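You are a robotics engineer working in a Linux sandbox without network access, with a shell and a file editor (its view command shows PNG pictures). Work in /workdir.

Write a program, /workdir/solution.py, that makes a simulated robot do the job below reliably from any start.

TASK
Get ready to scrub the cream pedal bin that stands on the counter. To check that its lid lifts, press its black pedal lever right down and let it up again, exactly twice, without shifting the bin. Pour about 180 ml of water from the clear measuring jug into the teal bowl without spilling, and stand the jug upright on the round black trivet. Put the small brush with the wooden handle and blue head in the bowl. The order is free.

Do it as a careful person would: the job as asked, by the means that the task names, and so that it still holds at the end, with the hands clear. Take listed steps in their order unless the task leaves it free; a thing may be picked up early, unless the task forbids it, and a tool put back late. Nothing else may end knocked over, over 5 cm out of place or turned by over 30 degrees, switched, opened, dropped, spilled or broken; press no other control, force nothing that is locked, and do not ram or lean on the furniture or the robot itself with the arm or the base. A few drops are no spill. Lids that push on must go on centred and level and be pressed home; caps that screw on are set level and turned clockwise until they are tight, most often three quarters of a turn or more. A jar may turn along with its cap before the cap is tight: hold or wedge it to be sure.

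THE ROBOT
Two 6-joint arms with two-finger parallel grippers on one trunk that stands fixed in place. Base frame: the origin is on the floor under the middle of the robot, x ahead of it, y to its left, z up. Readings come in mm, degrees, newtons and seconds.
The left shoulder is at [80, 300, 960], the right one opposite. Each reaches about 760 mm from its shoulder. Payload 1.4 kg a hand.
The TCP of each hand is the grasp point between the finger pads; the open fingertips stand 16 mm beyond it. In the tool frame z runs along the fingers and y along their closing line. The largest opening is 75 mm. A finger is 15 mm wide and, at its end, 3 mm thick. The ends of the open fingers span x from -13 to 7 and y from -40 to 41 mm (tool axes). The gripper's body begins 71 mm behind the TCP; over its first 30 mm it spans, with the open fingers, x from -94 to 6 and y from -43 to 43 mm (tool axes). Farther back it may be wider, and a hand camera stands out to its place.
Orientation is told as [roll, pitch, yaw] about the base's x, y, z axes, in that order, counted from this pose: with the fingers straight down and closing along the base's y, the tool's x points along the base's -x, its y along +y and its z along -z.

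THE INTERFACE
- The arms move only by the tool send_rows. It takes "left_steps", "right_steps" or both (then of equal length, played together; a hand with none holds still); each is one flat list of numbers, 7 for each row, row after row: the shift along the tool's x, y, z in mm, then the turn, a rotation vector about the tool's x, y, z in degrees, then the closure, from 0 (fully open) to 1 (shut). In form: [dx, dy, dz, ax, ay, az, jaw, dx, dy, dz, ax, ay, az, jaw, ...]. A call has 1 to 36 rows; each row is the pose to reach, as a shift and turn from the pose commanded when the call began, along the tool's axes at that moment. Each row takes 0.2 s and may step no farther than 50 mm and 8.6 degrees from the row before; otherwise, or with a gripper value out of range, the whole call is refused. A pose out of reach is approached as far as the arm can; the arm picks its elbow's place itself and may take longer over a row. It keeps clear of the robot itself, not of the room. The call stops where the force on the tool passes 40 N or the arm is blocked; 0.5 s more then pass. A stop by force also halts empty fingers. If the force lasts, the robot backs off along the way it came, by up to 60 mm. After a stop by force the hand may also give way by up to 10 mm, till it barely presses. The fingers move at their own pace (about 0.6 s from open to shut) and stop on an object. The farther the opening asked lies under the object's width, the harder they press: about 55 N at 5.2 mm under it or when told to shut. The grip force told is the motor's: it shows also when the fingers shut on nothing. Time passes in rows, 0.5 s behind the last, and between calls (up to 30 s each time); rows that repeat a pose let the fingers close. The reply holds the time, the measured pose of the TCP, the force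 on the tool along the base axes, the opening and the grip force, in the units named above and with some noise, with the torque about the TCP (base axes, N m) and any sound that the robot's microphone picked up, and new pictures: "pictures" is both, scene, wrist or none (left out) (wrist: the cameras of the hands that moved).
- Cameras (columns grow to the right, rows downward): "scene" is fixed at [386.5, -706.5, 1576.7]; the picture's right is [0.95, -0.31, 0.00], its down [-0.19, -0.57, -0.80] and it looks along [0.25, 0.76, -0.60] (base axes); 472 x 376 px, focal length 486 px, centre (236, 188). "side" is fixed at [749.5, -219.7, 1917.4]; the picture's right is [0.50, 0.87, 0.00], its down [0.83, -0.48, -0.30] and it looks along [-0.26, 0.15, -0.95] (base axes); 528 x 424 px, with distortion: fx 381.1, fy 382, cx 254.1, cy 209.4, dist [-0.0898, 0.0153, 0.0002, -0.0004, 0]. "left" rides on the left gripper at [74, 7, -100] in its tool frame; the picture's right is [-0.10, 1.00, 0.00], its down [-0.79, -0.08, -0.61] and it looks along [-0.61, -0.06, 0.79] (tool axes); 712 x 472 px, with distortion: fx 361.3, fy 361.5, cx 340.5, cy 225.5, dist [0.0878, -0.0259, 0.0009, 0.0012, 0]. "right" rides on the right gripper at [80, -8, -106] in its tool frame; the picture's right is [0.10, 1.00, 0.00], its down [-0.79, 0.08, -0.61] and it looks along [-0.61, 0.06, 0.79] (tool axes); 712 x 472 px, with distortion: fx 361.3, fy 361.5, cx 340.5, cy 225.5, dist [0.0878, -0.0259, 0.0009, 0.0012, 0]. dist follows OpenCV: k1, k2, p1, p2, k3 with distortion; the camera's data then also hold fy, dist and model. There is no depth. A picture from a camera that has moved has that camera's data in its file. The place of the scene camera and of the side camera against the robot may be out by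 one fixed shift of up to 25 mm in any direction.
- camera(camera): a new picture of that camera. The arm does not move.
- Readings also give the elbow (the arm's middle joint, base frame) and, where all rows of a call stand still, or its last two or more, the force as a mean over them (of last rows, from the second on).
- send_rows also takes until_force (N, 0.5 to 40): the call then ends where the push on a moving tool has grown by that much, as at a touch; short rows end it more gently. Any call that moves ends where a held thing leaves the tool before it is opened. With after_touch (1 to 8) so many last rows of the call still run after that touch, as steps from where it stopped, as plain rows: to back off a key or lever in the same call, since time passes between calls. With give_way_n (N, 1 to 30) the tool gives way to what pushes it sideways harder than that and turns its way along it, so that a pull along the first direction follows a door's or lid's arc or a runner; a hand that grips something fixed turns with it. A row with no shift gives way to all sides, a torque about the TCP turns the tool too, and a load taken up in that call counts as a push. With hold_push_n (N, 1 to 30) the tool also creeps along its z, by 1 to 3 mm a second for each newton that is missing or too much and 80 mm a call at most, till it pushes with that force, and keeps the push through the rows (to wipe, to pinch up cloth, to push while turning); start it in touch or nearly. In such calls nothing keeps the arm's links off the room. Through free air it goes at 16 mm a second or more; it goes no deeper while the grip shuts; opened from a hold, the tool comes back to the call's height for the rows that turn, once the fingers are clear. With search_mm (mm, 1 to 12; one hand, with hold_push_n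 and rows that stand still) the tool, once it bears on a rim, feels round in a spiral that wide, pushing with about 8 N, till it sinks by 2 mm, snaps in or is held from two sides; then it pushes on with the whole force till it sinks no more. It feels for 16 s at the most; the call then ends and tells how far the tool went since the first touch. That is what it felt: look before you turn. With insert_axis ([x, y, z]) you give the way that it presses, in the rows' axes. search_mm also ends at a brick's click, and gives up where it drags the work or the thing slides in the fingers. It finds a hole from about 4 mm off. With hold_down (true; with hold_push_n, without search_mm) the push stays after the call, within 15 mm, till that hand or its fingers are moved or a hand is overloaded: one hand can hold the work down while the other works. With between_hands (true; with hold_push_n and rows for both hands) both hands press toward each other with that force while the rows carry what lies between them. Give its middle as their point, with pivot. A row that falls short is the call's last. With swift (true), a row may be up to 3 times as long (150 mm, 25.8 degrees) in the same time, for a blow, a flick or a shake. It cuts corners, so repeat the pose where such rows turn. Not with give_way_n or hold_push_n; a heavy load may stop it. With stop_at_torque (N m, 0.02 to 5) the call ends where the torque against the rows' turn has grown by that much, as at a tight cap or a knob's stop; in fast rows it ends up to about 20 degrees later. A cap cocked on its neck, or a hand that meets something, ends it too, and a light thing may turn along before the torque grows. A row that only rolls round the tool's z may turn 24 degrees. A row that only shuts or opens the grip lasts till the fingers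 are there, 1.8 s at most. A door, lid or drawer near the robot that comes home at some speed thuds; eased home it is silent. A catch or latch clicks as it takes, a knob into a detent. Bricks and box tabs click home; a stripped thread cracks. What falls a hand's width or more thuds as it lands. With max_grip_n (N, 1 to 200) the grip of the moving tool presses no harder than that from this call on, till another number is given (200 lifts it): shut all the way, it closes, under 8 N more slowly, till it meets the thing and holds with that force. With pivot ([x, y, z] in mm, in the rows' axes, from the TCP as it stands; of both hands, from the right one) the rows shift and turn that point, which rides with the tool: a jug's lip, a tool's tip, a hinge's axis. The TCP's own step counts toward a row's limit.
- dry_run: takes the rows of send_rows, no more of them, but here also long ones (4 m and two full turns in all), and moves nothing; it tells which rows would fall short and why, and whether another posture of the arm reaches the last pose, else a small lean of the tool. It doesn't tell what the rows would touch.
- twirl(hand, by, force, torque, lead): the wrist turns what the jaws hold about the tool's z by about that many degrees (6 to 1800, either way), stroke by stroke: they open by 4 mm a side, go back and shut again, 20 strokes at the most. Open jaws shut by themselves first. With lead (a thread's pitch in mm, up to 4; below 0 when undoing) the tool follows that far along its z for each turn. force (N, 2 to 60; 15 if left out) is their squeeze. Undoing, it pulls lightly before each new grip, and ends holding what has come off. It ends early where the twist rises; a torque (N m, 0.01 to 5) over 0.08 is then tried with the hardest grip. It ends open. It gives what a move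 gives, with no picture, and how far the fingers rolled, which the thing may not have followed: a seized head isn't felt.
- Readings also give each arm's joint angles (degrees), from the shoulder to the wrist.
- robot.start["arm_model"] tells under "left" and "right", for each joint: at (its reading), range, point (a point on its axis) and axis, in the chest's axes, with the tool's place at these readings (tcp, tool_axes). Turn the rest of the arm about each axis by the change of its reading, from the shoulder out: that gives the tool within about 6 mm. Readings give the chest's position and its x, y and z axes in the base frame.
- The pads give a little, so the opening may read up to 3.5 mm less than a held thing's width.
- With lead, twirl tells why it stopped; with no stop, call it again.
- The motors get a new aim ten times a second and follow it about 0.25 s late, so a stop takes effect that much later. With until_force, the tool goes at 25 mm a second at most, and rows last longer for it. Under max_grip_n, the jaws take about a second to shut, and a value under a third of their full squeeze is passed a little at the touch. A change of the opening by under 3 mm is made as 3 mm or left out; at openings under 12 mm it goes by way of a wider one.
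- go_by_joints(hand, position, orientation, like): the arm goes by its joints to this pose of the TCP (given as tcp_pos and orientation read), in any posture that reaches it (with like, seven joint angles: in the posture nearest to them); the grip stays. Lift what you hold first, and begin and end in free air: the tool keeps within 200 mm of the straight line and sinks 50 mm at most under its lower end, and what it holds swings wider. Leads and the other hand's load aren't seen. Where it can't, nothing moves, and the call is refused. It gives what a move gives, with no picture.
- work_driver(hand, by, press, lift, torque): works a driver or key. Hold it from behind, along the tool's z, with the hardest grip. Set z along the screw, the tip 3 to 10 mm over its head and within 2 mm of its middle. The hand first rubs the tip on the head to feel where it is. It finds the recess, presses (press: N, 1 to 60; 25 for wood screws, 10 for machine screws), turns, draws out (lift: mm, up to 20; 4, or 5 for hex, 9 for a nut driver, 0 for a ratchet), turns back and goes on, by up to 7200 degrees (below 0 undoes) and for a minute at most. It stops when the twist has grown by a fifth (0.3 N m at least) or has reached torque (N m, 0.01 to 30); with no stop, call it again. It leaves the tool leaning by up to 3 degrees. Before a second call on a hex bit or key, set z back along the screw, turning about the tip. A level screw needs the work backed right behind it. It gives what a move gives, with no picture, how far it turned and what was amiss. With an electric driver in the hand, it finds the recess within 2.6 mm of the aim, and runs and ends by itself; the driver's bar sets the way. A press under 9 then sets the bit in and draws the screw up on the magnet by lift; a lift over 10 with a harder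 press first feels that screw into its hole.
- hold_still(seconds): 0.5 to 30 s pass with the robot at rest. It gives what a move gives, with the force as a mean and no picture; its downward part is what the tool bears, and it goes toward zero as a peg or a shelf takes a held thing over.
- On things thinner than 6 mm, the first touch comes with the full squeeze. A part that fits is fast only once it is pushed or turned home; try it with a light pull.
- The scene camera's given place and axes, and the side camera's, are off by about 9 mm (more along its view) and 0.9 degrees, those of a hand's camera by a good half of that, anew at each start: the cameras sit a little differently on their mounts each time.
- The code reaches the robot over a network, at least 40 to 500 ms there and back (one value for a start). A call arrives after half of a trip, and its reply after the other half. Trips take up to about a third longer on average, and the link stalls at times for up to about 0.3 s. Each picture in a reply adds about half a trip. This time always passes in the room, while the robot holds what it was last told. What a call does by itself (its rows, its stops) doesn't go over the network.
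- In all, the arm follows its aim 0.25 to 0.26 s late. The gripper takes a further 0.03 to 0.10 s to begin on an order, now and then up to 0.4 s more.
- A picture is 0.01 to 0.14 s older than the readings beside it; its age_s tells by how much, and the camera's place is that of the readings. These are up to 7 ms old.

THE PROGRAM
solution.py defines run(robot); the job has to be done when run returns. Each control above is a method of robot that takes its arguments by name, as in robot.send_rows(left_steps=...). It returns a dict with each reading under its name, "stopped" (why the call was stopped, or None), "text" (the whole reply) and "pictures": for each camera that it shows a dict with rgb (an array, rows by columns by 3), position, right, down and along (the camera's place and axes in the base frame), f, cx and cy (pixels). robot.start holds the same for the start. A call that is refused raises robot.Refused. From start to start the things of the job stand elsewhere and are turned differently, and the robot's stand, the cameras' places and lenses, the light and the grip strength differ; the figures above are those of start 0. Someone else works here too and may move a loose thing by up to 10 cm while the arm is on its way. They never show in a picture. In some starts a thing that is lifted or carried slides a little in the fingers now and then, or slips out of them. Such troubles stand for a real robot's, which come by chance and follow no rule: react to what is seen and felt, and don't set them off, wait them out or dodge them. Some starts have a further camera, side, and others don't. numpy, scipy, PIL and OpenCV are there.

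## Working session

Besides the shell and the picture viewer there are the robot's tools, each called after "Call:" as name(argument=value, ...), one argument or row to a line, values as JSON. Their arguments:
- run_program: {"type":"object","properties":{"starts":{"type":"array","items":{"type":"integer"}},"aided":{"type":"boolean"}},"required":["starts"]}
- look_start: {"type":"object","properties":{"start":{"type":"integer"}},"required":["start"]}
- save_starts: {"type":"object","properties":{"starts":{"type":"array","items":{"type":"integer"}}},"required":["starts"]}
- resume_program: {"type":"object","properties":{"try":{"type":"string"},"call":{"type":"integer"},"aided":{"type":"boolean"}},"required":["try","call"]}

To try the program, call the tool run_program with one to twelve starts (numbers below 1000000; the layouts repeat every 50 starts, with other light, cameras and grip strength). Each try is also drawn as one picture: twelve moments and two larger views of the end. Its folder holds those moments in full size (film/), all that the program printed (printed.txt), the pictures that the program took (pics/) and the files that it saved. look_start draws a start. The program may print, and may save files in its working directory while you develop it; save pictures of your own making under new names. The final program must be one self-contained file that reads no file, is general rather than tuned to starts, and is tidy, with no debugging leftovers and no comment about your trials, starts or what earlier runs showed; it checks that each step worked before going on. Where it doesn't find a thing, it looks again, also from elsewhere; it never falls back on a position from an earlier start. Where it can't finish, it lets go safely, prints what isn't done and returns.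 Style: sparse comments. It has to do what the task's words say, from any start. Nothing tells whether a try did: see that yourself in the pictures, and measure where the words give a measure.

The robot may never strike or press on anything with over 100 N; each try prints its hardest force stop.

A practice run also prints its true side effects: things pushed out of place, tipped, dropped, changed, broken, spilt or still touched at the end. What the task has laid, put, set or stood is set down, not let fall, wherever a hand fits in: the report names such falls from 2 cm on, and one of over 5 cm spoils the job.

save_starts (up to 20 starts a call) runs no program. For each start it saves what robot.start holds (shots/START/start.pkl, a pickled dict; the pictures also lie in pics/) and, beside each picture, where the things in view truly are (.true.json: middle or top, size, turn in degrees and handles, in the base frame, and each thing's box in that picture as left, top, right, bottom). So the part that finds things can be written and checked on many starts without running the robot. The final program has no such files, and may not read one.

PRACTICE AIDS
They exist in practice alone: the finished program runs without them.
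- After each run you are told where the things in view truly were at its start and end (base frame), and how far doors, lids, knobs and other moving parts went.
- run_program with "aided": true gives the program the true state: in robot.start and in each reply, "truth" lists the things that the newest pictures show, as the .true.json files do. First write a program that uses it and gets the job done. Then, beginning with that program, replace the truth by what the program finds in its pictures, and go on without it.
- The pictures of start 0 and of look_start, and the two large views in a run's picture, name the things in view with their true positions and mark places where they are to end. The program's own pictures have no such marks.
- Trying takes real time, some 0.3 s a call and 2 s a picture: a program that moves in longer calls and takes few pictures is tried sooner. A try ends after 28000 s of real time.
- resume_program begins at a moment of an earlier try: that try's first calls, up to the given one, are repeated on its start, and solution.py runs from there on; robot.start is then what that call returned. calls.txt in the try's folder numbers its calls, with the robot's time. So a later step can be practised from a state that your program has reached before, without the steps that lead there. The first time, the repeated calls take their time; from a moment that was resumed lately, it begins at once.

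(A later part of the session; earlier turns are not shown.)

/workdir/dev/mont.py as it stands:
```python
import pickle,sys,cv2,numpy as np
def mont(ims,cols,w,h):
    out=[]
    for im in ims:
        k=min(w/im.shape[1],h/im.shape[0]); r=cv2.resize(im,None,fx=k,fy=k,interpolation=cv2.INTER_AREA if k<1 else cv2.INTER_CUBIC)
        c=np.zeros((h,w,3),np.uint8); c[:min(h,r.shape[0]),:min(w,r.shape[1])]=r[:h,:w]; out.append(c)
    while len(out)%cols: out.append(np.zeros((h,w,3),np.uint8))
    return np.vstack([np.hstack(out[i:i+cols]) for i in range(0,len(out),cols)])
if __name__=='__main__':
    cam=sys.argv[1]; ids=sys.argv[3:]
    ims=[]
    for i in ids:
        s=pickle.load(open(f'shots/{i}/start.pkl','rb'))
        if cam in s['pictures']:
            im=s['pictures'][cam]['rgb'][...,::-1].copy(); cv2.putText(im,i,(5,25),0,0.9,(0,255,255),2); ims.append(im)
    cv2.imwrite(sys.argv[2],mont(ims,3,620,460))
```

View /workdir/view/a.png

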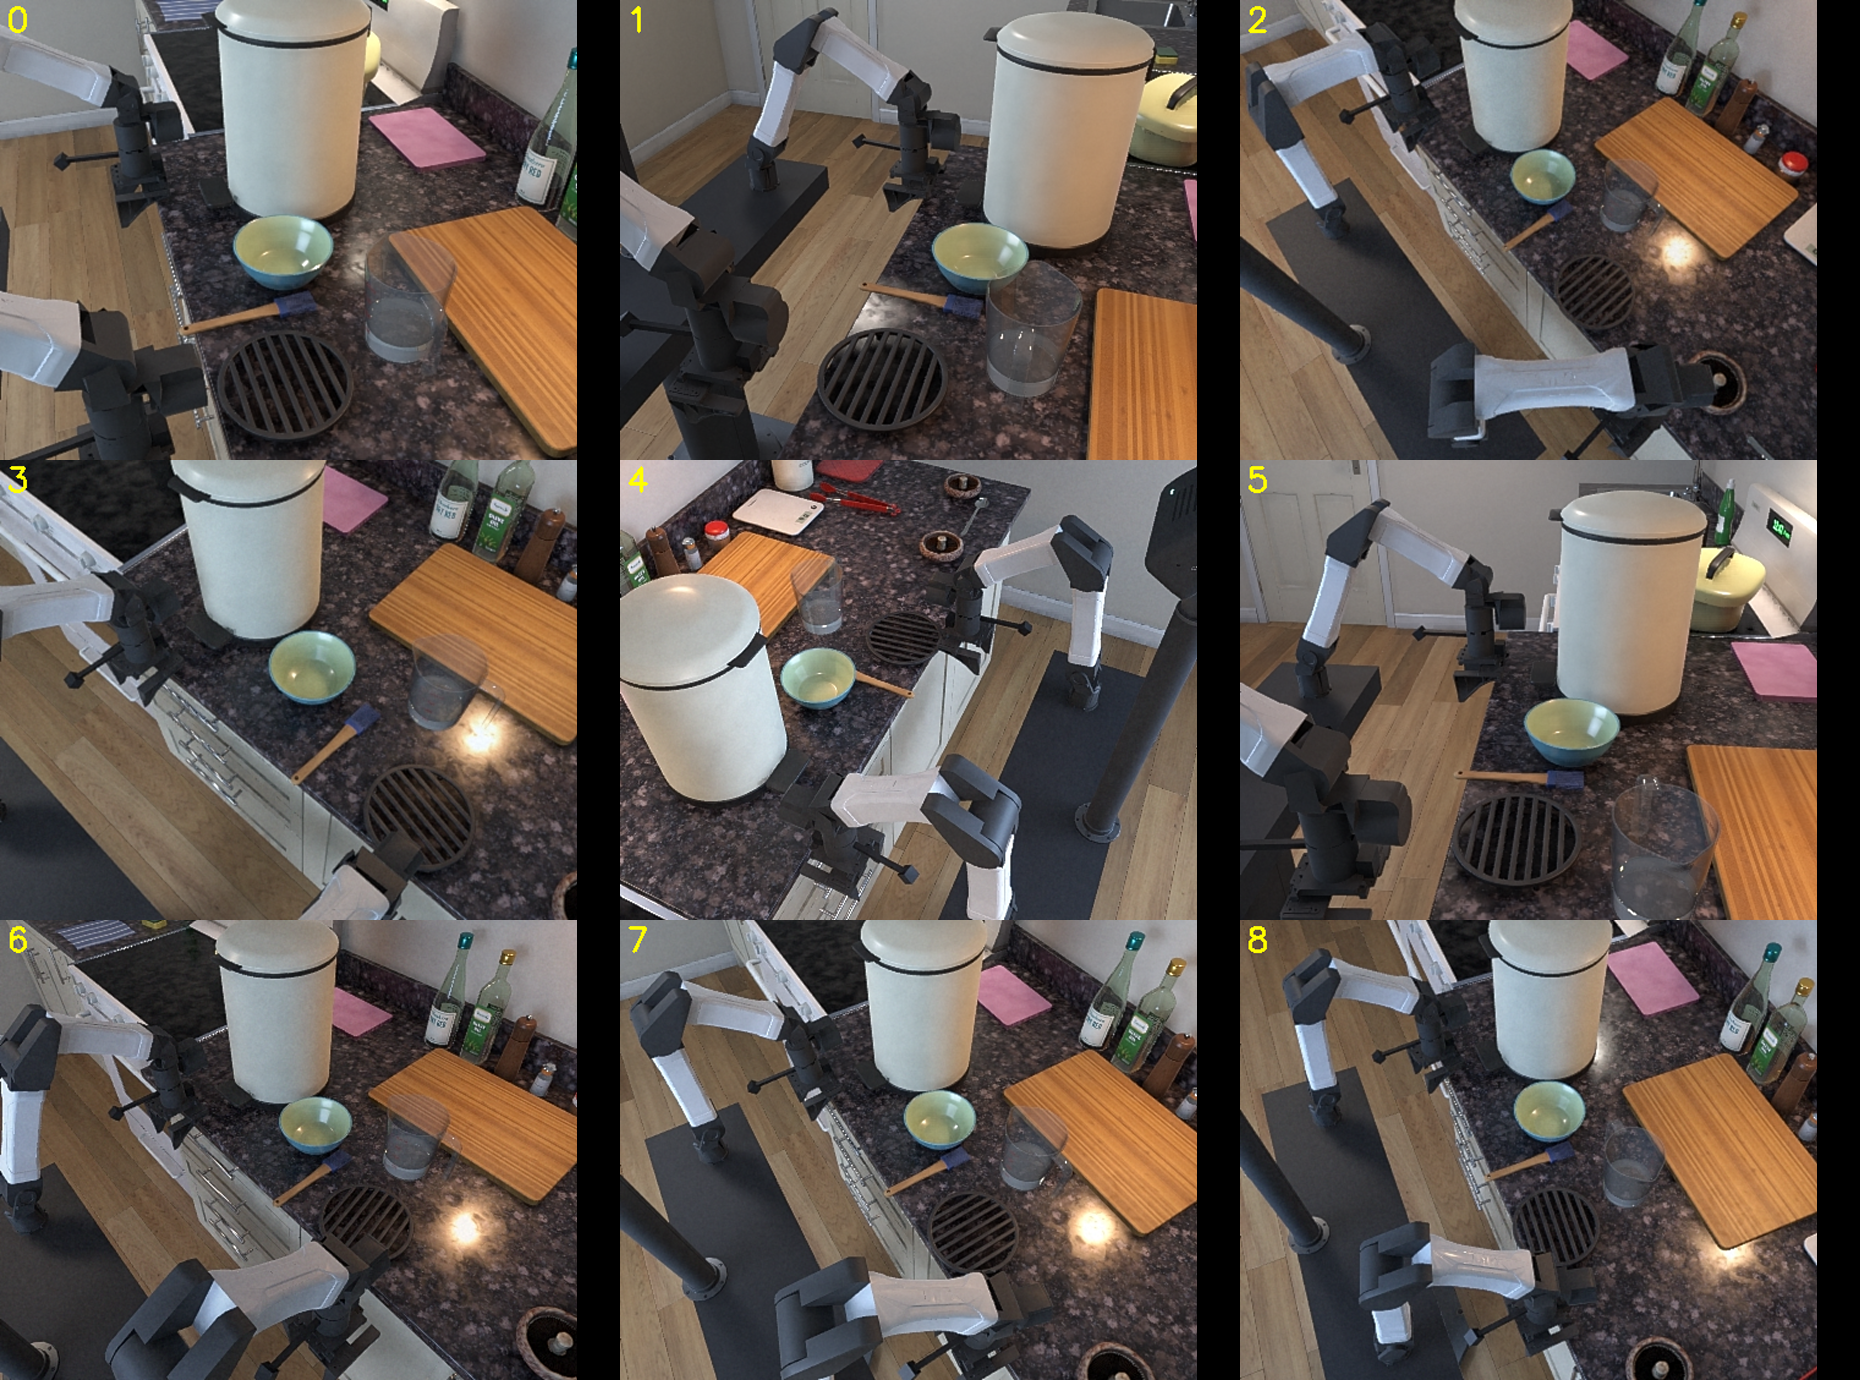

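View /workdir/view/b.png

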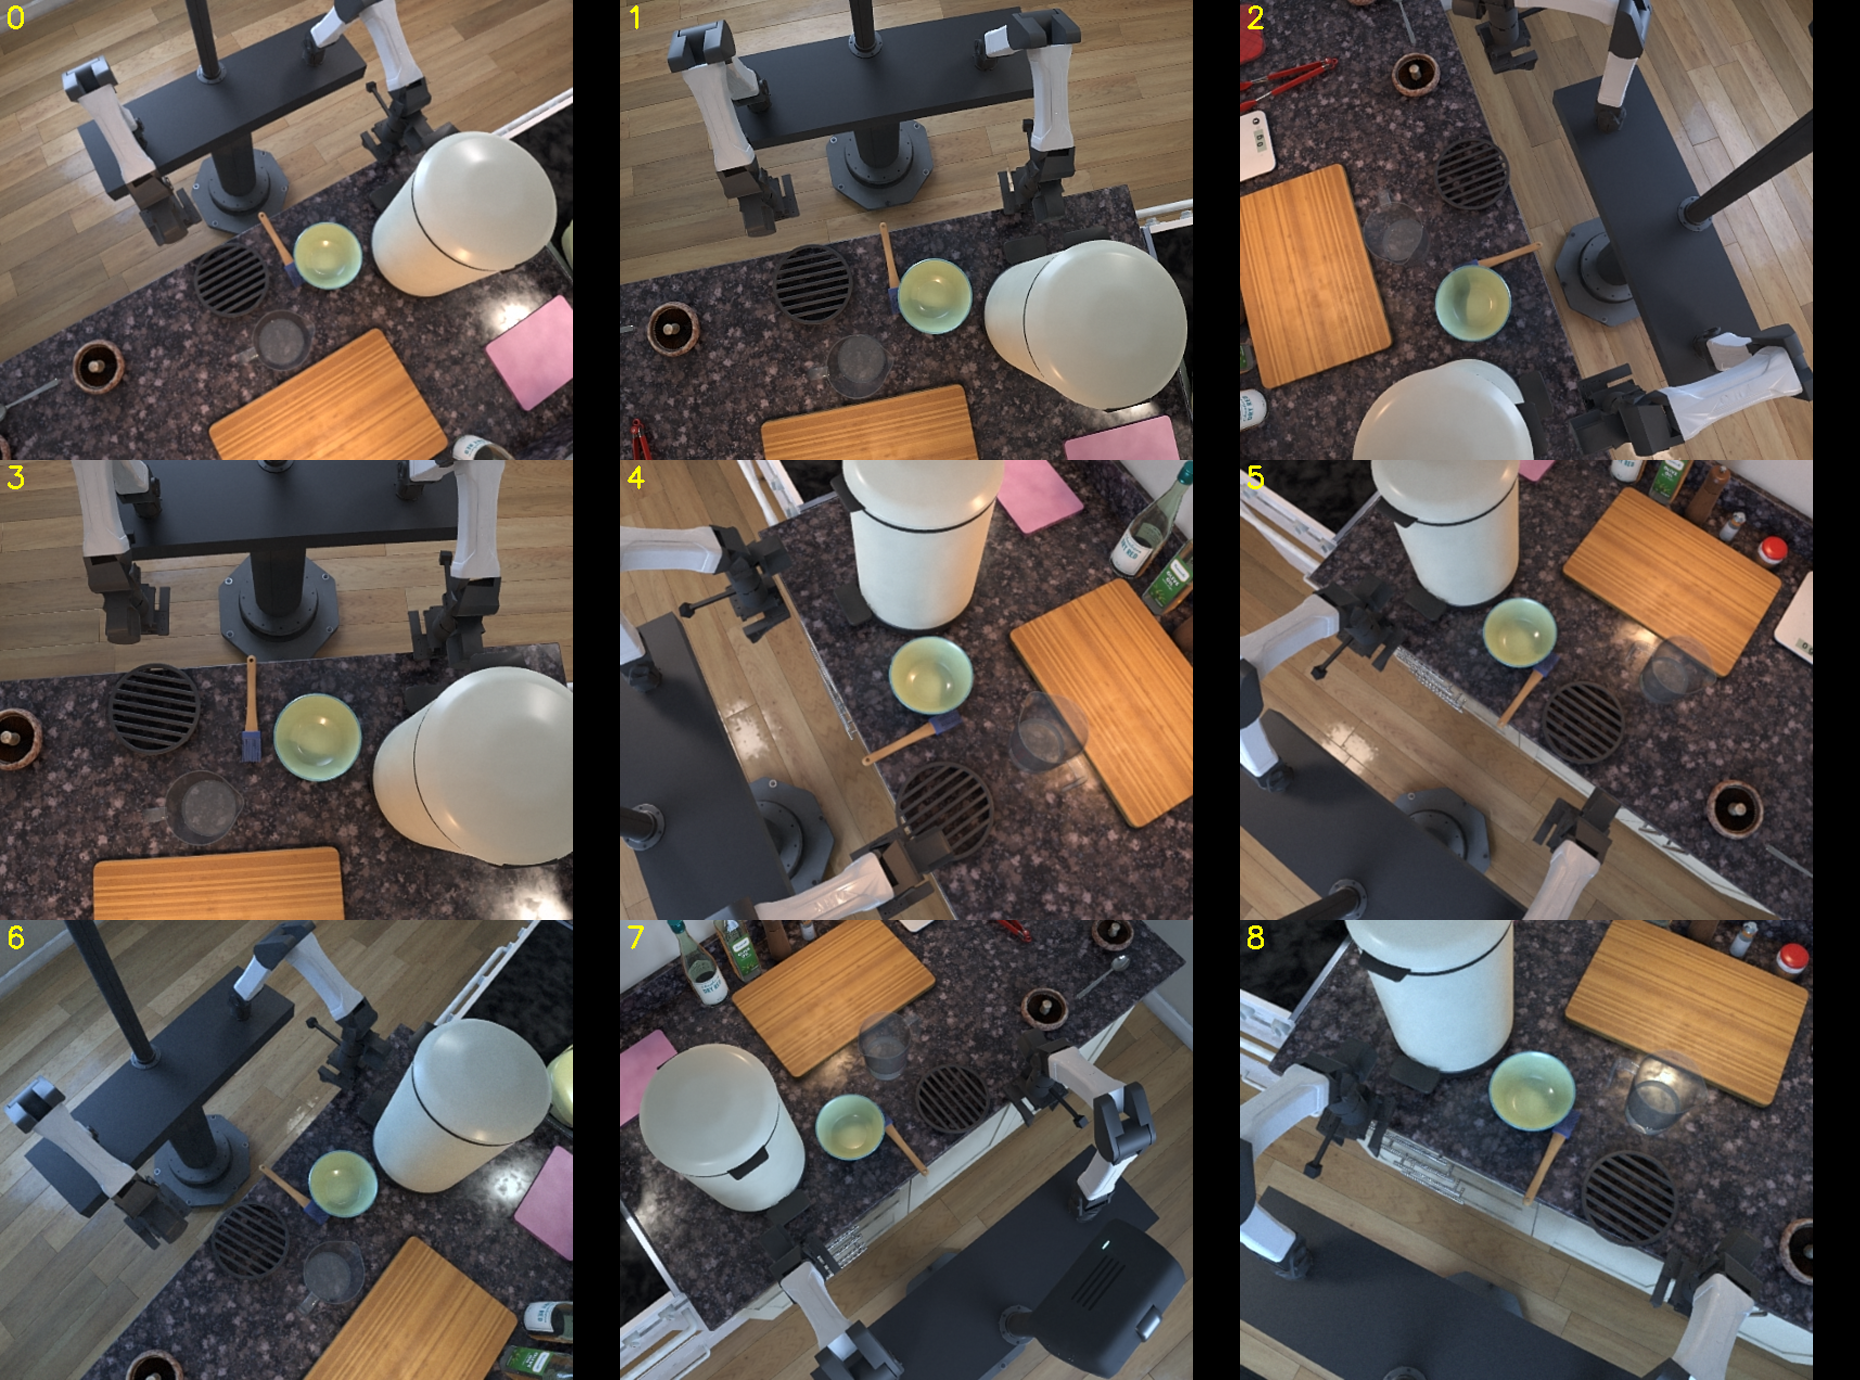

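Call:
save_starts(
  starts=[20,21,22,23,24,25,26,27,28,29,50,51,55,58,105,108,54,53,61,67],
)

```text
shots/20: start.pkl, pics/000_scene.true.json, pics/000_right.true.json, pics/000_left.true.json, pics/000_side.true.json
shots/21: start.pkl, pics/000_scene.true.json, pics/000_right.true.json, pics/000_left.true.json, pics/000_side.true.json
shots/22: start.pkl, pics/000_scene.true.json, pics/000_right.true.json, pics/000_left.true.json, pics/000_side.true.json
shots/23: start.pkl, pics/000_scene.true.json, pics/000_right.true.json, pics/000_left.true.json, pics/000_side.true.json
shots/24: start.pkl, pics/000_scene.true.json, pics/000_right.true.json, pics/000_left.true.json, pics/000_side.true.json
shots/25: start.pkl, pics/000_scene.true.json, pics/000_right.true.json, pics/000_left.true.json, pics/000_side.true.json
shots/26: start.pkl, pics/000_scene.true.json, pics/000_right.true.json, pics/000_left.true.json, pics/000_side.true.json
shots/27: start.pkl, pics/000_scene.true.json, pics/000_right.true.json, pics/000_left.true.json, pics/000_side.true.json
shots/28: start.pkl, pics/000_scene.true.json, pics/000_right.true.json, pics/000_left.true.json, pics/000_side.true.json
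shots/29: start.pkl, pics/000_scene.true.json, pics/000_right.true.json, pics/000_left.true.json, pics/000_side.true.json
shots/50: start.pkl, pics/000_scene.true.json, pics/000_right.true.json, pics/000_left.true.json, pics/000_side.true.json
shots/51: start.pkl, pics/000_scene.true.json, pics/000_right.true.json, pics/000_left.true.json, pics/000_side.true.json
shots/55: start.pkl, pics/000_scene.true.json, pics/000_right.true.json, pics/000_left.true.json, pics/000_side.true.json
shots/58: start.pkl, pics/000_scene.true.json, pics/000_right.true.json, pics/000_left.true.json, pics/000_side.true.json
shots/105: start.pkl, pics/000_scene.true.json, pics/000_right.true.json, pics/000_left.true.json, pics/000_side.true.json
shots/108: start.pkl, pics/000_scene.true.json, pics/000_right.true.json, pics/000_left.true.json, pics/000_side.true.json
shots/54: start.pkl, pics/000_scene.true.json, pics/000_right.true.json, pics/000_left.true.json, pics/000_side.true.json
shots/53: start.pkl, pics/000_scene.true.json, pics/000_right.true.json, pics/000_left.true.json, pics/000_side.true.json
shots/61: start.pkl, pics/000_scene.true.json, pics/000_right.true.json, pics/000_left.true.json, pics/000_side.true.json
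shots/67: start.pkl, pics/000_scene.true.json, pics/000_right.true.json, pics/000_left.true.json, pics/000_side.true.json
```

```bash
cd /workdir; cat > dev/summ.py <<'E'
import pickle,json,sys,glob,numpy as np
for i in sorted(int(p.split('/')[-1]) for p in glob.glob('shots/*')):
    s=pickle.load(open(f'shots/{i}/start.pkl','rb'))
    t={x['name']:x for x in json.load(open(f'shots/{i}/pics/000_scene.true.json'))['things'] if 'centre' in x}
    f=lambda n:'%4d %4d'%tuple(t[n]['centre'][:2])+(' %4d'%t[n]['yaw'] if n in('measuring jug','pastry brush') else '')
    print('%3d'%i,len(s['pictures']),'ped',f('pedal'),'|jug',f('measuring jug'),'|bowl',f('teal bowl'),'|brush',f('pastry brush'),'|triv',f('trivet'),'|cam',s['pictures']['scene']['position'].round(),s['pictures']['side']['position'].round() if 'side' in s['pictures'] else None)
E
python3 dev/summ.py
python3 - <<'E'
import cv2,pickle,json,sys
sys.path.insert(0,'/workdir/dev')
from mont import mont
ims=[]
for i,c in[(0,'scene'),(1,'scene'),(5,'scene'),(18,'scene'),(14,'scene'),(13,'scene'),(3,'side'),(8,'side')]:
    s=pickle.load(open(f'/workdir/shots/{i}/start.pkl','rb'))
    t={x['name']:x for x in json.load(open(f'/workdir/shots/{i}/pics/000_{c}.true.json'))['things'] if 'centre' in x}
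    b=t['measuring jug']['box']
    ims.append(s['pictures'][c]['rgb'][max(0,b[1]-10):b[3]+10,b[0]-15:b[2]+15,::-1])
cv2.imwrite('/workdir/view/a.png',mont(ims,4,450,550))
E
```

```text
  0 4 ped  570  200 |jug  743 -224  -96 |bowl  630  -20 |brush  550  -98    0 |triv  560 -240 |cam [ 386. -706. 1577.] [ 750. -220. 1917.]
  1 4 ped  570  250 |jug  730 -165  -90 |bowl  630   30 |brush  550  -48    0 |triv  551 -228 |cam [ 721. -724. 1528.] [ 620.  -71. 1958.]
  2 4 ped  470  250 |jug  630 -165  -90 |bowl  530   30 |brush  450  -48    0 |triv  441 -260 |cam [  92. -428. 1821.] [ 460.  140. 1950.]
  3 4 ped  570  250 |jug  742 -189  -85 |bowl  630   30 |brush  559  -88   -3 |triv  547 -275 |cam [ 163. -338. 1789.] [ 743.  -30. 1931.]
  4 4 ped  520  200 |jug  695 -240  -89 |bowl  580  -20 |brush  500  -98    0 |triv  486 -247 |cam [  64.  715. 1947.] [ 366. -308. 1886.]
  5 4 ped  570  250 |jug  735 -267   97 |bowl  630   30 |brush  550  -48    0 |triv  560 -190 |cam [ 622. -765. 1518.] [ 342. -162. 1914.]
  6 4 ped  570  250 |jug  730 -165  -90 |bowl  630   30 |brush  550  -48    0 |triv  547 -199 |cam [ 101. -484. 1658.] [ 674. -287. 1904.]
  7 4 ped  470  250 |jug  630 -165  -90 |bowl  530   30 |brush  450  -48    0 |triv  452 -214 |cam [ 155. -506. 1744.] [ 126.  197. 2232.]
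  8 4 ped  470  250 |jug  617 -169   89 |bowl  530   30 |brush  450  -48    0 |triv  439 -214 |cam [ 166. -688. 2074.] [ 147. -102. 1899.]
  9 4 ped  470  250 |jug  630 -165  -90 |bowl  530   30 |brush  450  -48    0 |triv  448 -199 |cam [  88. -605. 1633.] [ 280.  -28. 1940.]
 10 4 ped  470  250 |jug  630 -165  -90 |bowl  530   30 |brush  450  -48    0 |triv  451 -278 |cam [  44. -412. 1806.] [ 154.   80. 2287.]
 11 4 ped  520  300 |jug  699 -132  -90 |bowl  580   80 |brush  500    2    0 |triv  534 -170 |cam [ 130.  525. 1641.] [ 293. -217. 1889.]
 12 4 ped  520  300 |jug  680 -115  -90 |bowl  580   80 |brush  500    2    0 |triv  493 -208 |cam [ 359.  537. 1727.] [ 672. -111. 1911.]
 13 4 ped  570  200 |jug  730 -215  -90 |bowl  630  -20 |brush  550  -98    0 |triv  541 -268 |cam [ 359. -696. 1580.] [ 226.  -41. 1890.]
 14 4 ped  470  250 |jug  630 -165  -90 |bowl  530   30 |brush  450  -48    0 |triv  457 -211 |cam [ 247. -629. 1681.] [ 269. -108. 1934.]
 15 4 ped  570  250 |jug  730 -165  -90 |bowl  630   30 |brush  550  -48    0 |triv  545 -193 |cam [ 258. -483. 1752.] [ 695.   15. 1947.]
 16 4 ped  470  200 |jug  630 -215  -90 |bowl  530  -20 |brush  450  -98    0 |triv  443 -289 |cam [ 316. -664. 1734.] [ 207.  -68. 1946.]
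 17 4 ped  570  250 |jug  728 -207  -95 |bowl  630   30 |brush  550  -48    0 |triv  534 -174 |cam [ 396. -827. 1967.] [ 209.   27. 1894.]
 18 4 ped  470  250 |jug  630 -165  -90 |bowl  530   30 |brush  450  -48    0 |triv  448 -241 |cam [ 698. -609. 1676.] [ 623.  -92. 1932.]
 19 4 ped  470  250 |jug  630 -165  -90 |bowl  530   30 |brush  450  -48    0 |triv  449 -249 |cam [  43. -678. 2034.] [ 537.  -40. 1949.]
 20 4 ped  520  250 |jug  680 -165  -90 |bowl  580   30 |brush  500  -48    0 |triv  508 -219 |cam [ 177. -667. 2033.] [ 502.   85. 1939.]
 21 4 ped  570  250 |jug  730 -165  -90 |bowl  630   30 |brush  550  -48    0 |triv  541 -186 |cam [  43. -771. 1889.] [ 231.   -7. 1905.]
 22 4 ped  470  250 |jug  645 -181  -95 |bowl  530   30 |brush  450  -48    0 |triv  444 -248 |cam [ 632. -665. 1658.] [ 211.  -91. 1922.]
 23 4 ped  470  250 |jug  630 -165  -90 |bowl  530   30 |brush  450  -48    0 |triv  438 -276 |cam [ 691. -788. 2062.] [ 430. -230. 1963.]
 24 4 ped  520  200 |jug  680 -215  -90 |bowl  580  -20 |brush  452  -22  -83 |triv  500 -306 |cam [ 299.  552. 1704.] [ 206.  -17. 1918.]
 25 4 ped  470  250 |jug  630 -165  -90 |bowl  530   30 |brush  450  -48    0 |triv  445 -218 |cam [ 372. -568. 1763.] [ 228.  218. 1884.]
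 26 4 ped  570  350 |jug  730  -65  -90 |bowl  630  130 |brush  550   52    0 |triv  544 -167 |cam [ 458. -615. 1697.] [ 190.  133. 1994.]Traceback (most recent call last):
  File "/workdir/dev/summ.py", line 6, in <module>
    print('%3d'%i,len(s['pictures']),'ped',f('pedal'),'|jug',f('measuring jug'),'|bowl',f('teal bowl'),'|brush',f('pastry brush'),'|triv',f('trivet'),'|cam',s['pictures']['scene']['position'].round(),s['pictures']['side']['position'].round() if 'side' in s['pictures'] else None)
                                                                                                                                          ~^^^^^^^^^^
  File "/workdir/dev/summ.py", line 5, in <lambda>
    f=lambda n:'%4d %4d'%tuple(t[n]['centre'][:2])+(' %4d'%t[n]['yaw'] if n in('measuring jug','pastry brush') else '')
                               ~^^^
KeyError: 'trivet'
```

View /workdir/view/a.png

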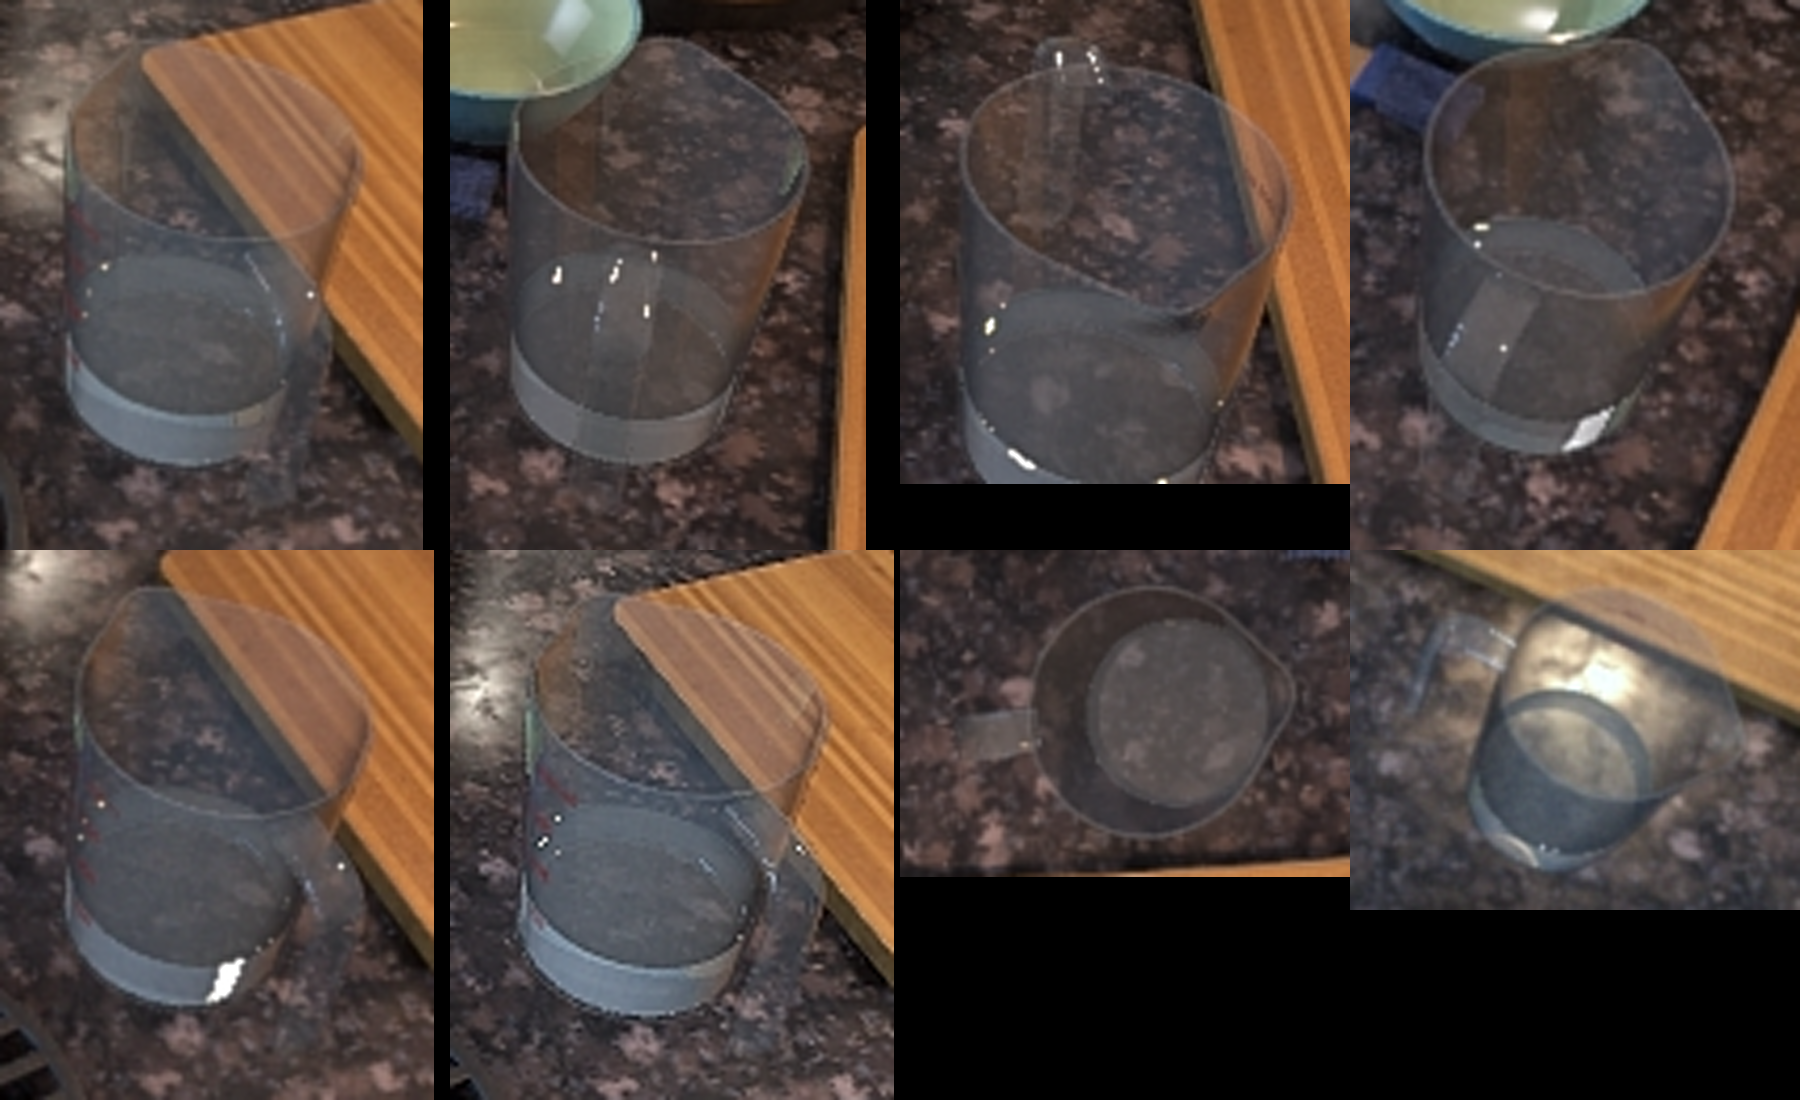

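```bash
cd /workdir; sed -i "s/f=lambda n:'%4d/f=lambda n:'?' if n not in t else '%4d/" dev/summ.py; python3 dev/summ.py | tail -13;  python3 dev/mont.py scene view/a.png 11 12 24 26 27 28 29 55 58; cat shots/27/pics/000_scene.true.json | head -c 1500
```

```text
 27 4 ped  420  200 |jug  580 -215  -90 |bowl  480  -20 |brush  400  -98    0 |triv ? |cam [ 272. -660. 1728.] [ 146. -110. 1930.]
 28 4 ped  470  250 |jug  630 -165  -90 |bowl  530   30 |brush  450  -48    0 |triv  451 -206 |cam [ 647. -718. 1571.] [ 417.  193. 1922.]
 29 4 ped  570  250 |jug  752 -182  -90 |bowl  630   30 |brush  550  -48    0 |triv  572 -283 |cam [ 487. -552. 1769.] [ 400.   82. 1935.]
 50 4 ped  570  200 |jug  743 -224  -96 |bowl  630  -20 |brush  550  -98    0 |triv  560 -240 |cam [ 520. -591. 1734.] [ 261.  165. 1893.]
 51 4 ped  570  250 |jug  730 -165  -90 |bowl  630   30 |brush  550  -48    0 |triv  551 -228 |cam [ 411.  478. 1806.] [ 703.   -7. 1951.]
 53 4 ped  570  250 |jug  742 -189  -85 |bowl  630   30 |brush  559  -88   -3 |triv  547 -275 |cam [ 541.  502. 1771.] [ 477.  -54. 1950.]
 54 4 ped  520  200 |jug  695 -240  -89 |bowl  580  -20 |brush  500  -98    0 |triv  486 -247 |cam [  87. -582. 2073.] [ 167.   65. 1878.]
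 55 4 ped  570  250 |jug  735 -267   97 |bowl  630   30 |brush  550  -48    0 |triv  560 -190 |cam [ 154. -397. 1751.] [ 644.   -9. 1946.]
 58 4 ped  470  250 |jug  617 -169   89 |bowl  530   30 |brush  450  -48    0 |triv  439 -214 |cam [ 207. -467. 1798.] [ 188.  135. 1896.]
 61 4 ped  520  300 |jug  699 -132  -90 |bowl  580   80 |brush  500    2    0 |triv  534 -170 |cam [ 197. -411. 1769.] [ 596.  -27. 1944.]
 67 4 ped  570  250 |jug  728 -207  -95 |bowl  630   30 |brush  550  -48    0 |triv  534 -174 |cam [ -62. -705. 1873.] [ 656.  -12. 1951.]
105 4 ped  570  250 |jug  735 -267   97 |bowl  630   30 |brush  550  -48    0 |triv  560 -190 |cam [1073. -840. 1819.] [ 636. -409. 2238.]
108 4 ped  470  250 |jug  617 -169   89 |bowl  530   30 |brush  450  -48    0 |triv  439 -214 |cam [ 269. -590. 1725.] [ 452.  272. 1892.]
{"time_s": 0.0, "things": [{"name": "pedal", "centre": [420.0, 200.0, 954.0], "handles": [[417.0, 200.0, 959.0]], "moves": "turns", "axis": [0.0, -1.0, 0.0], "pivot": [665.0, 200.0, 951.0], "now": -0.0, "shut_open": [0.0, 6.0], "box": [202, 137, 229, 167]}, {"name": "measuring jug", "centre": [580.0, -215.0, 987.0], "size": [173.0, 120.0, 145.0], "yaw": -90.0, "tilt": 0, "foot_top_z": [915.0, 1060.0], "handles": [[580.0, -295.0, 995.0]], "box": [313, 211, 387, 324]}, {"name": "teal bowl", "centre": [480.0, -20.0, 949.0], "size": [158.0, 156.0, 67.0], "yaw": -90.0, "tilt": 0, "foot_top_z": [915.0, 982.0], "box": [227, 180, 304, 243]}, {"name": "trivet", "top": [397.0, -240.0, 933.0], "size": [122.0, 122.0], "yaw": -2.0}, {"name": "pastry brush", "centre": [400.0, -98.0, 921.0], "size": [206.0, 36.0, 11.0], "yaw": 0.0, "tilt": 0, "foot_top_z": [915.0, 926.0], "handles": [[361.0, -98.0, 920.0]], "box": [185, 244, 288, 276]}, {"name": "mushroom gills", "centre":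 [413.0, -584.0, 940.0], "size": [27.0, 34.0, 10.0], "yaw": -90.0, "tilt": 2, "foot_top_z": [935.0, 945.0]}, {"name": "mushroom gills", "centre": [421.0, -574.0, 940.0], "size": [34.0, 29.0, 10.0], "yaw": -90.0, "tilt": 2, "foot_top_z": [935.0, 945.0]}, {"name": "mushroom gills", "centre": [412.0, -606.0, 940.0], "size": [24.0, 32.0, 10.0], "yaw": -90.0, "tilt": 2, "foot_top_z": [935.0, 945.0]}, {"name": "mushroom gills", "centre": [440.0, -571.0, 940.0], "size": [31.0, 24.0, 10.0], "yaw": -90.0, "tilt": 2, "foot_top_z": [
```

View /workdir/view/a.png

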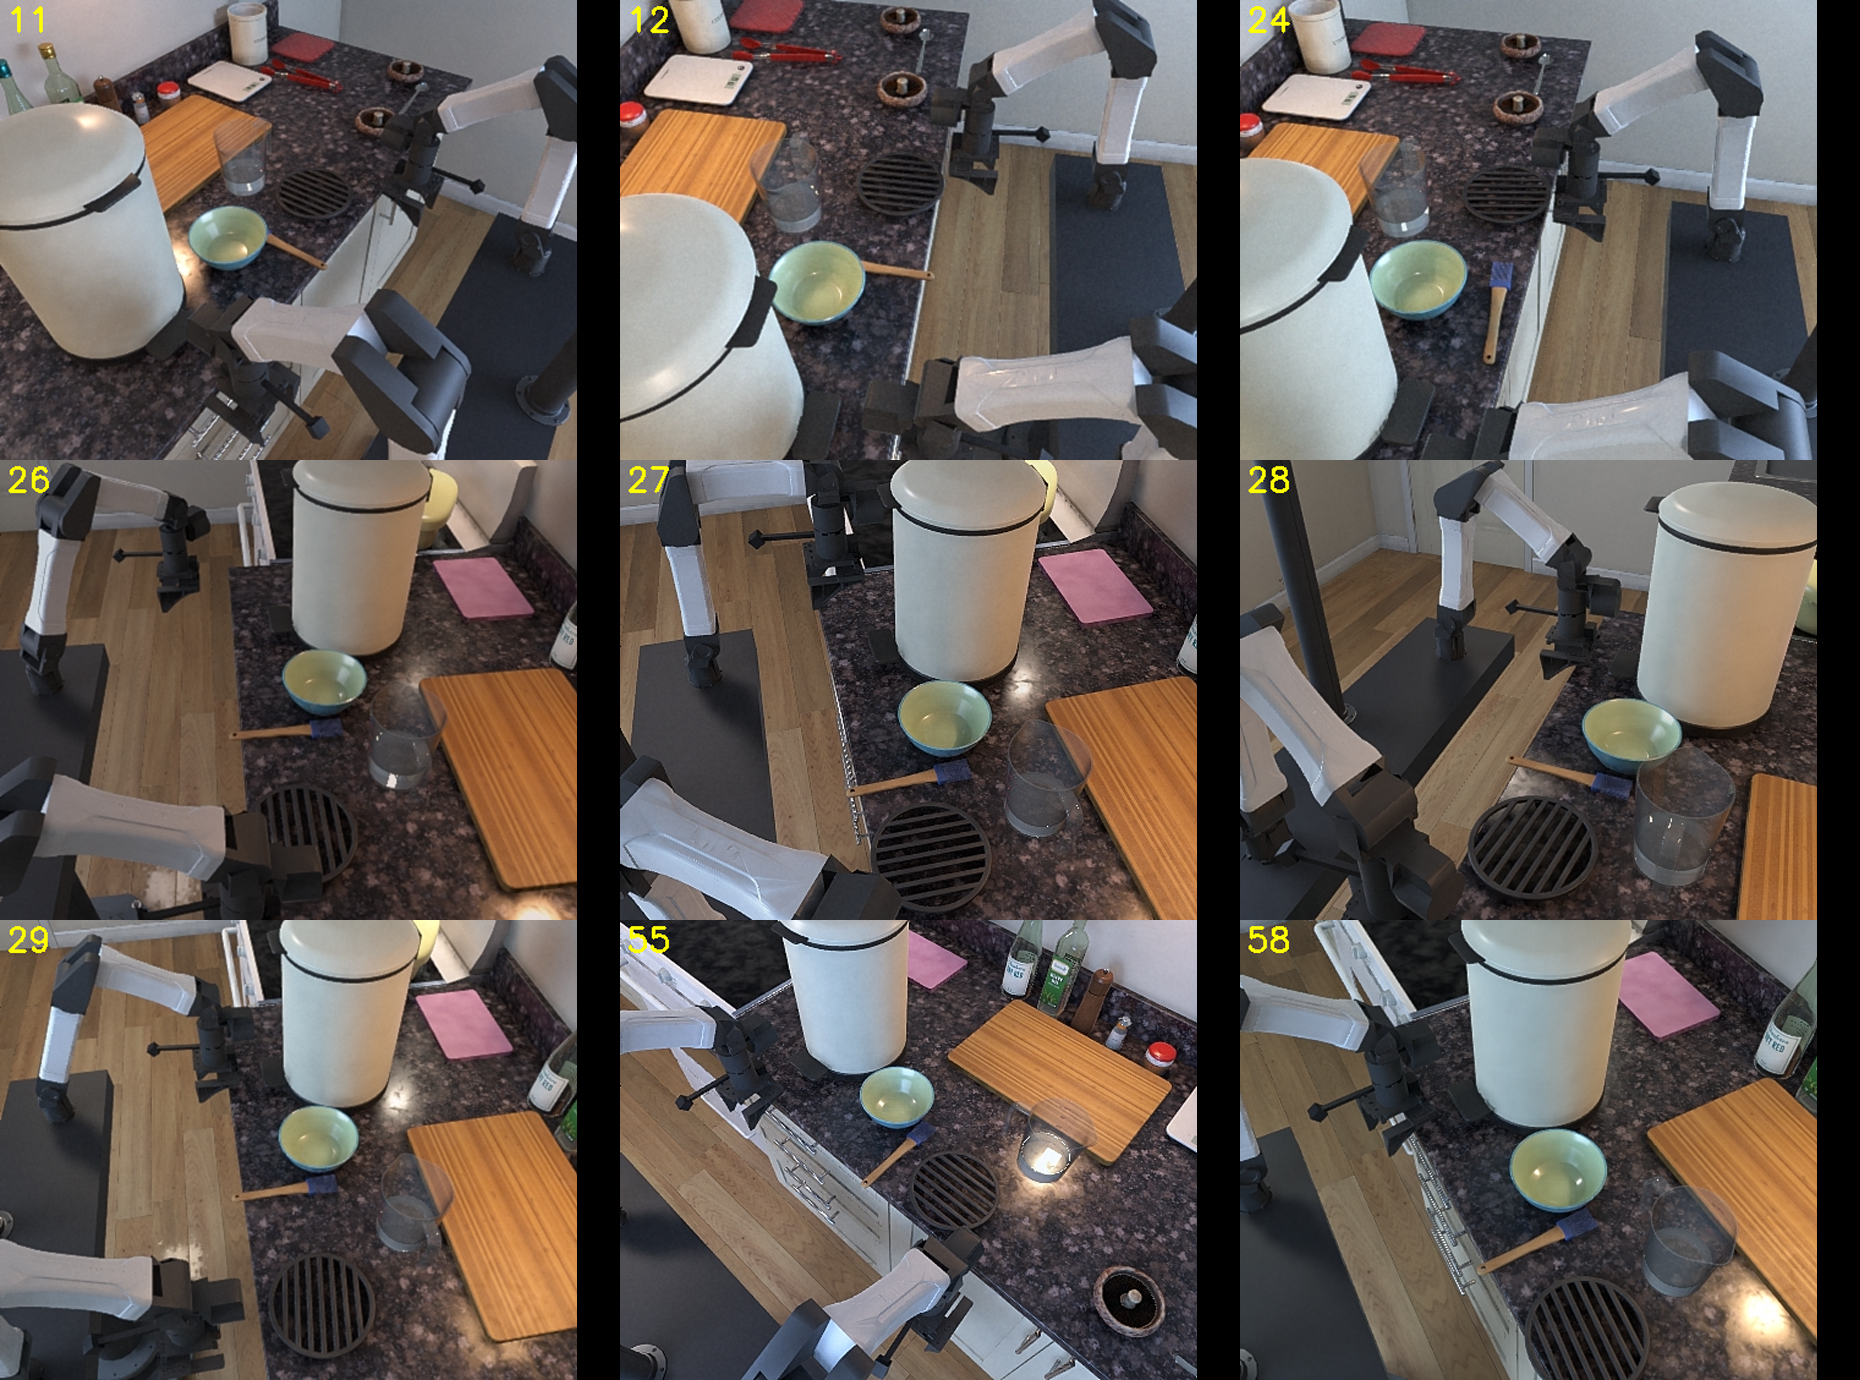

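```bash
cd /workdir; cat > dev/base.py <<'E'
import numpy as np, cv2, pickle
from scipy.spatial.transform import Rotation as Rot

DOWN = np.diag([-1.0, 1.0, -1.0])
def rot(axis, deg):
    return Rot.from_rotvec(np.asarray(axis, float) * np.radians(deg)).as_matrix()
X,Y,Z=np.eye(3)
def pose(R, p):
    T = np.eye(4); T[:3,:3]=R; T[:3,3]=p; return T
def tool(yaw, lean, roll=0):
    return rot(Z,yaw) @ rot(Y,-lean) @ DOWN @ rot(Z,roll)
def read_pose(r, hand):
    return pose(Rot.from_euler('xyz', r[hand+'_orientation'], degrees=True).as_matrix() @ DOWN, r[hand+'_tcp_pos'])
def ik(hand, T):
    R,p=T[:3,:3],T[:3,3]
    W=p-166.4*R[:,2]-43.8*R[:,0]
    b=np.array([60,300 if hand=='left' else -300,960.])
    a=np.arctan2(W[1]-b[1],W[0]-b[0])
    e=np.array([np.cos(a),np.sin(a),0]); m=np.array([-np.sin(a),np.cos(a),0])
    z=R[:,2]; pitch=np.arctan2(z@e,z[2])%(2*np.pi); side=np.arcsin(z@m)
    d=np.sin(pitch)*e+np.cos(pitch)*Z
    n=np.cross(m,d)
    roll=np.arctan2(np.cross(n,R[:,0])@z,n@R[:,0])
    P=W-74*d-b-20*e
    r,h=P@e,P[2]; L=np.hypot(r,h)
    c=(L*L-264**2-252.2**2)/(2*264*252.2)
    el=np.arccos(np.clip(c,-1,1))
    sh=np.arctan2(r,h)-np.arctan2(252.2*np.sin(el),264+252.2*np.cos(el))
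    q=np.degrees([a,sh,el,pitch-sh-el,side,roll])+[0,0,13.76,-13.76,0,0]
    return q,L
LO=np.array([-148,-88,2,-88,-88,-118]);HI=np.array([148,118,175,88,88,118])
def ok(hand,T,m=3):
    q,L=ik(hand,T); return L<510 and np.all(q>LO+m) and np.all(q<HI-m)

class Rig:
    def __init__(s, robot):
        s.robot=robot; s.last=robot.start; s.log=[('start',robot.start,None)]
        s.cmd={h:read_pose(s.last,h) for h in('left','right')}
        s.jaw={h:(0. if s.last[h+'_width']>70 else 1.) for h in('left','right')}
    def rec(s,tag,r):
        if 'left_tcp_pos' in r: s.last=r
        s.log.append((tag,r,{h:T.copy() for h,T in s.cmd.items()})); return r
    def now(s,h): return read_pose(s.last,h)
    def save(s):
        pickle.dump(s.log,open('log.pkl','wb'))
    def interp(s,A,B,mm=30,deg=6):
        rv=Rot.from_matrix(A[:3,:3].T@B[:3,:3]).as_rotvec()
        n=int(max(1,np.ceil(np.linalg.norm(B[:3,3]-A[:3,3])/mm),np.ceil(np.degrees(np.linalg.norm(rv))/deg)))
        return [pose(A[:3,:3]@Rot.from_rotvec(rv*k/n).as_matrix(),A[:3,3]+(B[:3,3]-A[:3,3])*k/n) for k in range(1,n+1)]
    def rows(s,h,path):
        I=np.linalg.inv(s.cmd[h]); out=[]
        for T in path:
            D=I@T; out+=[*D[:3,3],*Rot.from_matrix(D[:3,:3]).as_rotvec(degrees=True),s.jaw[h]]
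        return [float(v) for v in out]
    def play(s,h,path,tag='move',**kw):
        for i in range(0,len(path),36):
            c=path[i:i+36]
            r=s.robot.send_rows(**{h+'_steps':s.rows(h,c)},**kw)
            s.cmd[h]=c[-1] if not r['stopped'] else read_pose(r,h)
            s.rec(tag,r)
            if r['stopped']:
                print('STOP',tag,r['stopped']); break
        return r
    def go(s,h,*Ts,mm=30,deg=6,hold=0,**kw):
        path=[];A=s.cmd[h]
        for T in Ts:
            path+=s.interp(A,T,mm,deg); A=T
        return s.play(h,path+[A]*hold,**kw)
    def grip(s,h,j,**kw):
        s.jaw[h]=j; return s.play(h,[s.cmd[h]]*3,tag='grip',**kw)
    def shot(s,c,tag='shot'):
        return s.rec(tag,s.robot.camera(camera=c))
    def say(s,h,tag=''):
        D=np.linalg.inv(s.cmd[h])@s.now(h)
        print(tag,h,'t',s.last['t'],'pos',s.last[h+'_tcp_pos'],'err',(s.now(h)[:3,3]-s.cmd[h][:3,3]).round(1),Rot.from_matrix(D[:3,:3]).as_rotvec(degrees=True).round(1),'F',s.last[h+'_ft_force'],s.last[h+'_torque'],'w',s.last[h+'_width'],s.last[h+'_gripper_force'])
def shifted(T,d):
    return pose(T[:3,:3],T[:3,3]+np.asarray(d,float))
def truth(r):
    t=r['truth']
    if isinstance(t,dict): t=t['things']
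    return {x['name']:x for x in t if 'centre' in x}
def run(robot):
    g=Rig(robot)
    try: main(g)
    finally: g.save()
E
cat > dev/e1.py <<'E'
def main(g):
    print(g.last['truth'].__class__, [k for k in g.last])
    for h in('left','right'):
        T=g.cmd[h]
        r=g.go(h,shifted(T,[-10,0,80]),pose(tool(0,0),[280,T[1,3],1100])); g.say(h)
    print(r['text']); print({k:v for k,v in r.items() if k not in('text','truth')})
    print(g.robot.dry_run(right_steps=[0,0,0,0,0,0,0, -600,0,0,0,0,0,0]))
    r=g.shot('right'); print(r.keys(), r['text'], r['truth'])
    g.shot('left'); g.shot('scene'); g.shot('side')
    for T in [pose(tool(30,0),[380,-200,1120]),pose(tool(0,10),[500,-230,1120]),pose(tool(10,40),[520,-270,1080]),pose(tool(10,50),[580,-270,1020]),pose(tool(0,65),[640,-310,1020])]:
        print(ik('right',T)); g.go('right',T); g.say('right'); print(g.last['right_joint angles']); g.shot('right')
    g.shot('scene'); g.shot('side')
    for T in [pose(tool(-10,30),[440,210,1060]),pose(tool(-10,52),[520,205,1010]),pose(tool(-10,30),[400,210,1100]),pose(tool(-40,20),[480,80,1080])]:
        print(ik('left',T)); g.go('left',T); g.say('left'); print(g.last['left_joint angles']); g.shot('left')
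    g.grip('left',1); g.shot('left'); g.grip('right',0.6); g.shot('right'); g.say('right');g.shot('scene'); g.shot('side')
E
cat dev/base.py dev/e1.py > solution.py; cd dev; python3 -c "
from base import *
np.set_printoptions(precision=1,suppress=True)
for T in [pose(tool(0,0),[306.7,-300,884.5]),pose(tool(0,0),[280,-300,1100]),pose(tool(30,0),[380,-200,1120]),pose(tool(0,10),[500,-230,1120]),pose(tool(10,40),[520,-270,1080]),pose(tool(10,50),[580,-270,1020]),pose(tool(0,65),[640,-310,1020]),pose(tool(0,65),[760,-310,1020]),pose(tool(0,60),[760,-310,1020]),pose(tool(0,70),[760,-310,1020])]: print(ik('right',T))
for T in [pose(tool(-10,30),[440,210,1060]),pose(tool(-10,52),[520,205,1010]),pose(tool(-10,30),[400,210,1100]),pose(tool(-40,20),[480,80,1080]),pose(tool(-10,52),[400,205,945])]: print(ik('left',T))
"
```

```text
(array([  0. ,   8.2, 118.1,  53.8,   0. ,   0. ]), np.float64(316.80003156565505))
(array([  0. ,   4.5,  71.6, 103.9,   0. ,   0. ]), np.float64(451.82142490147595))
(array([ 18.8,  41.8,  13.8, 124.4,   0. , -11.2]), np.float64(537.1873204550085))
(array([  8.8,  46.6,  13.8, 109.8,  -1.5,   8.6]), np.float64(588.0165770847274))
(array([ 2.5, 18.1, 66.8, 55.4,  4.8, -5.7]), np.float64(462.0075303893874))
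(array([ 1.7, 20.8, 82.6, 26.9,  6.3, -5.3]), np.float64(425.86993165874605))
(array([-1.3, 25. , 87.5,  2.6,  1.2, -0.5]), np.float64(413.1120159930984))
(array([-1. , 67.3, 13.8, 34. ,  0.9, -0.4]), np.float64(521.1684297928667))
(array([-1. , 66.2, 13.8, 40.1,  0.9, -0.5]), np.float64(539.8316873190904))
(array([-1. , 56.3, 39. , 14.7,  1. , -0.4]), np.float64(503.7353692589656))
(array([-13.8,  10.1,  77.5,  62.5,   1.9,  -3.3]), np.float64(438.3523870496271))
(array([-12.1,   8. , 102.3,  17.7,   1.7,  -1.3]), np.float64(369.6220743251032))
(array([-15.5,   4.6,  74. ,  71.5,   2.8,  -4.8]), np.float64(446.5443210086976))
(array([-27.2,  48.9,  13.8,  97.8,  -4.3,  12. ]), np.float64(549.3421695835003))
(array([-17.9, -14.2, 138.4,   4.1,   6.3,  -4.9]), np.float64(239.91068419995042))
```

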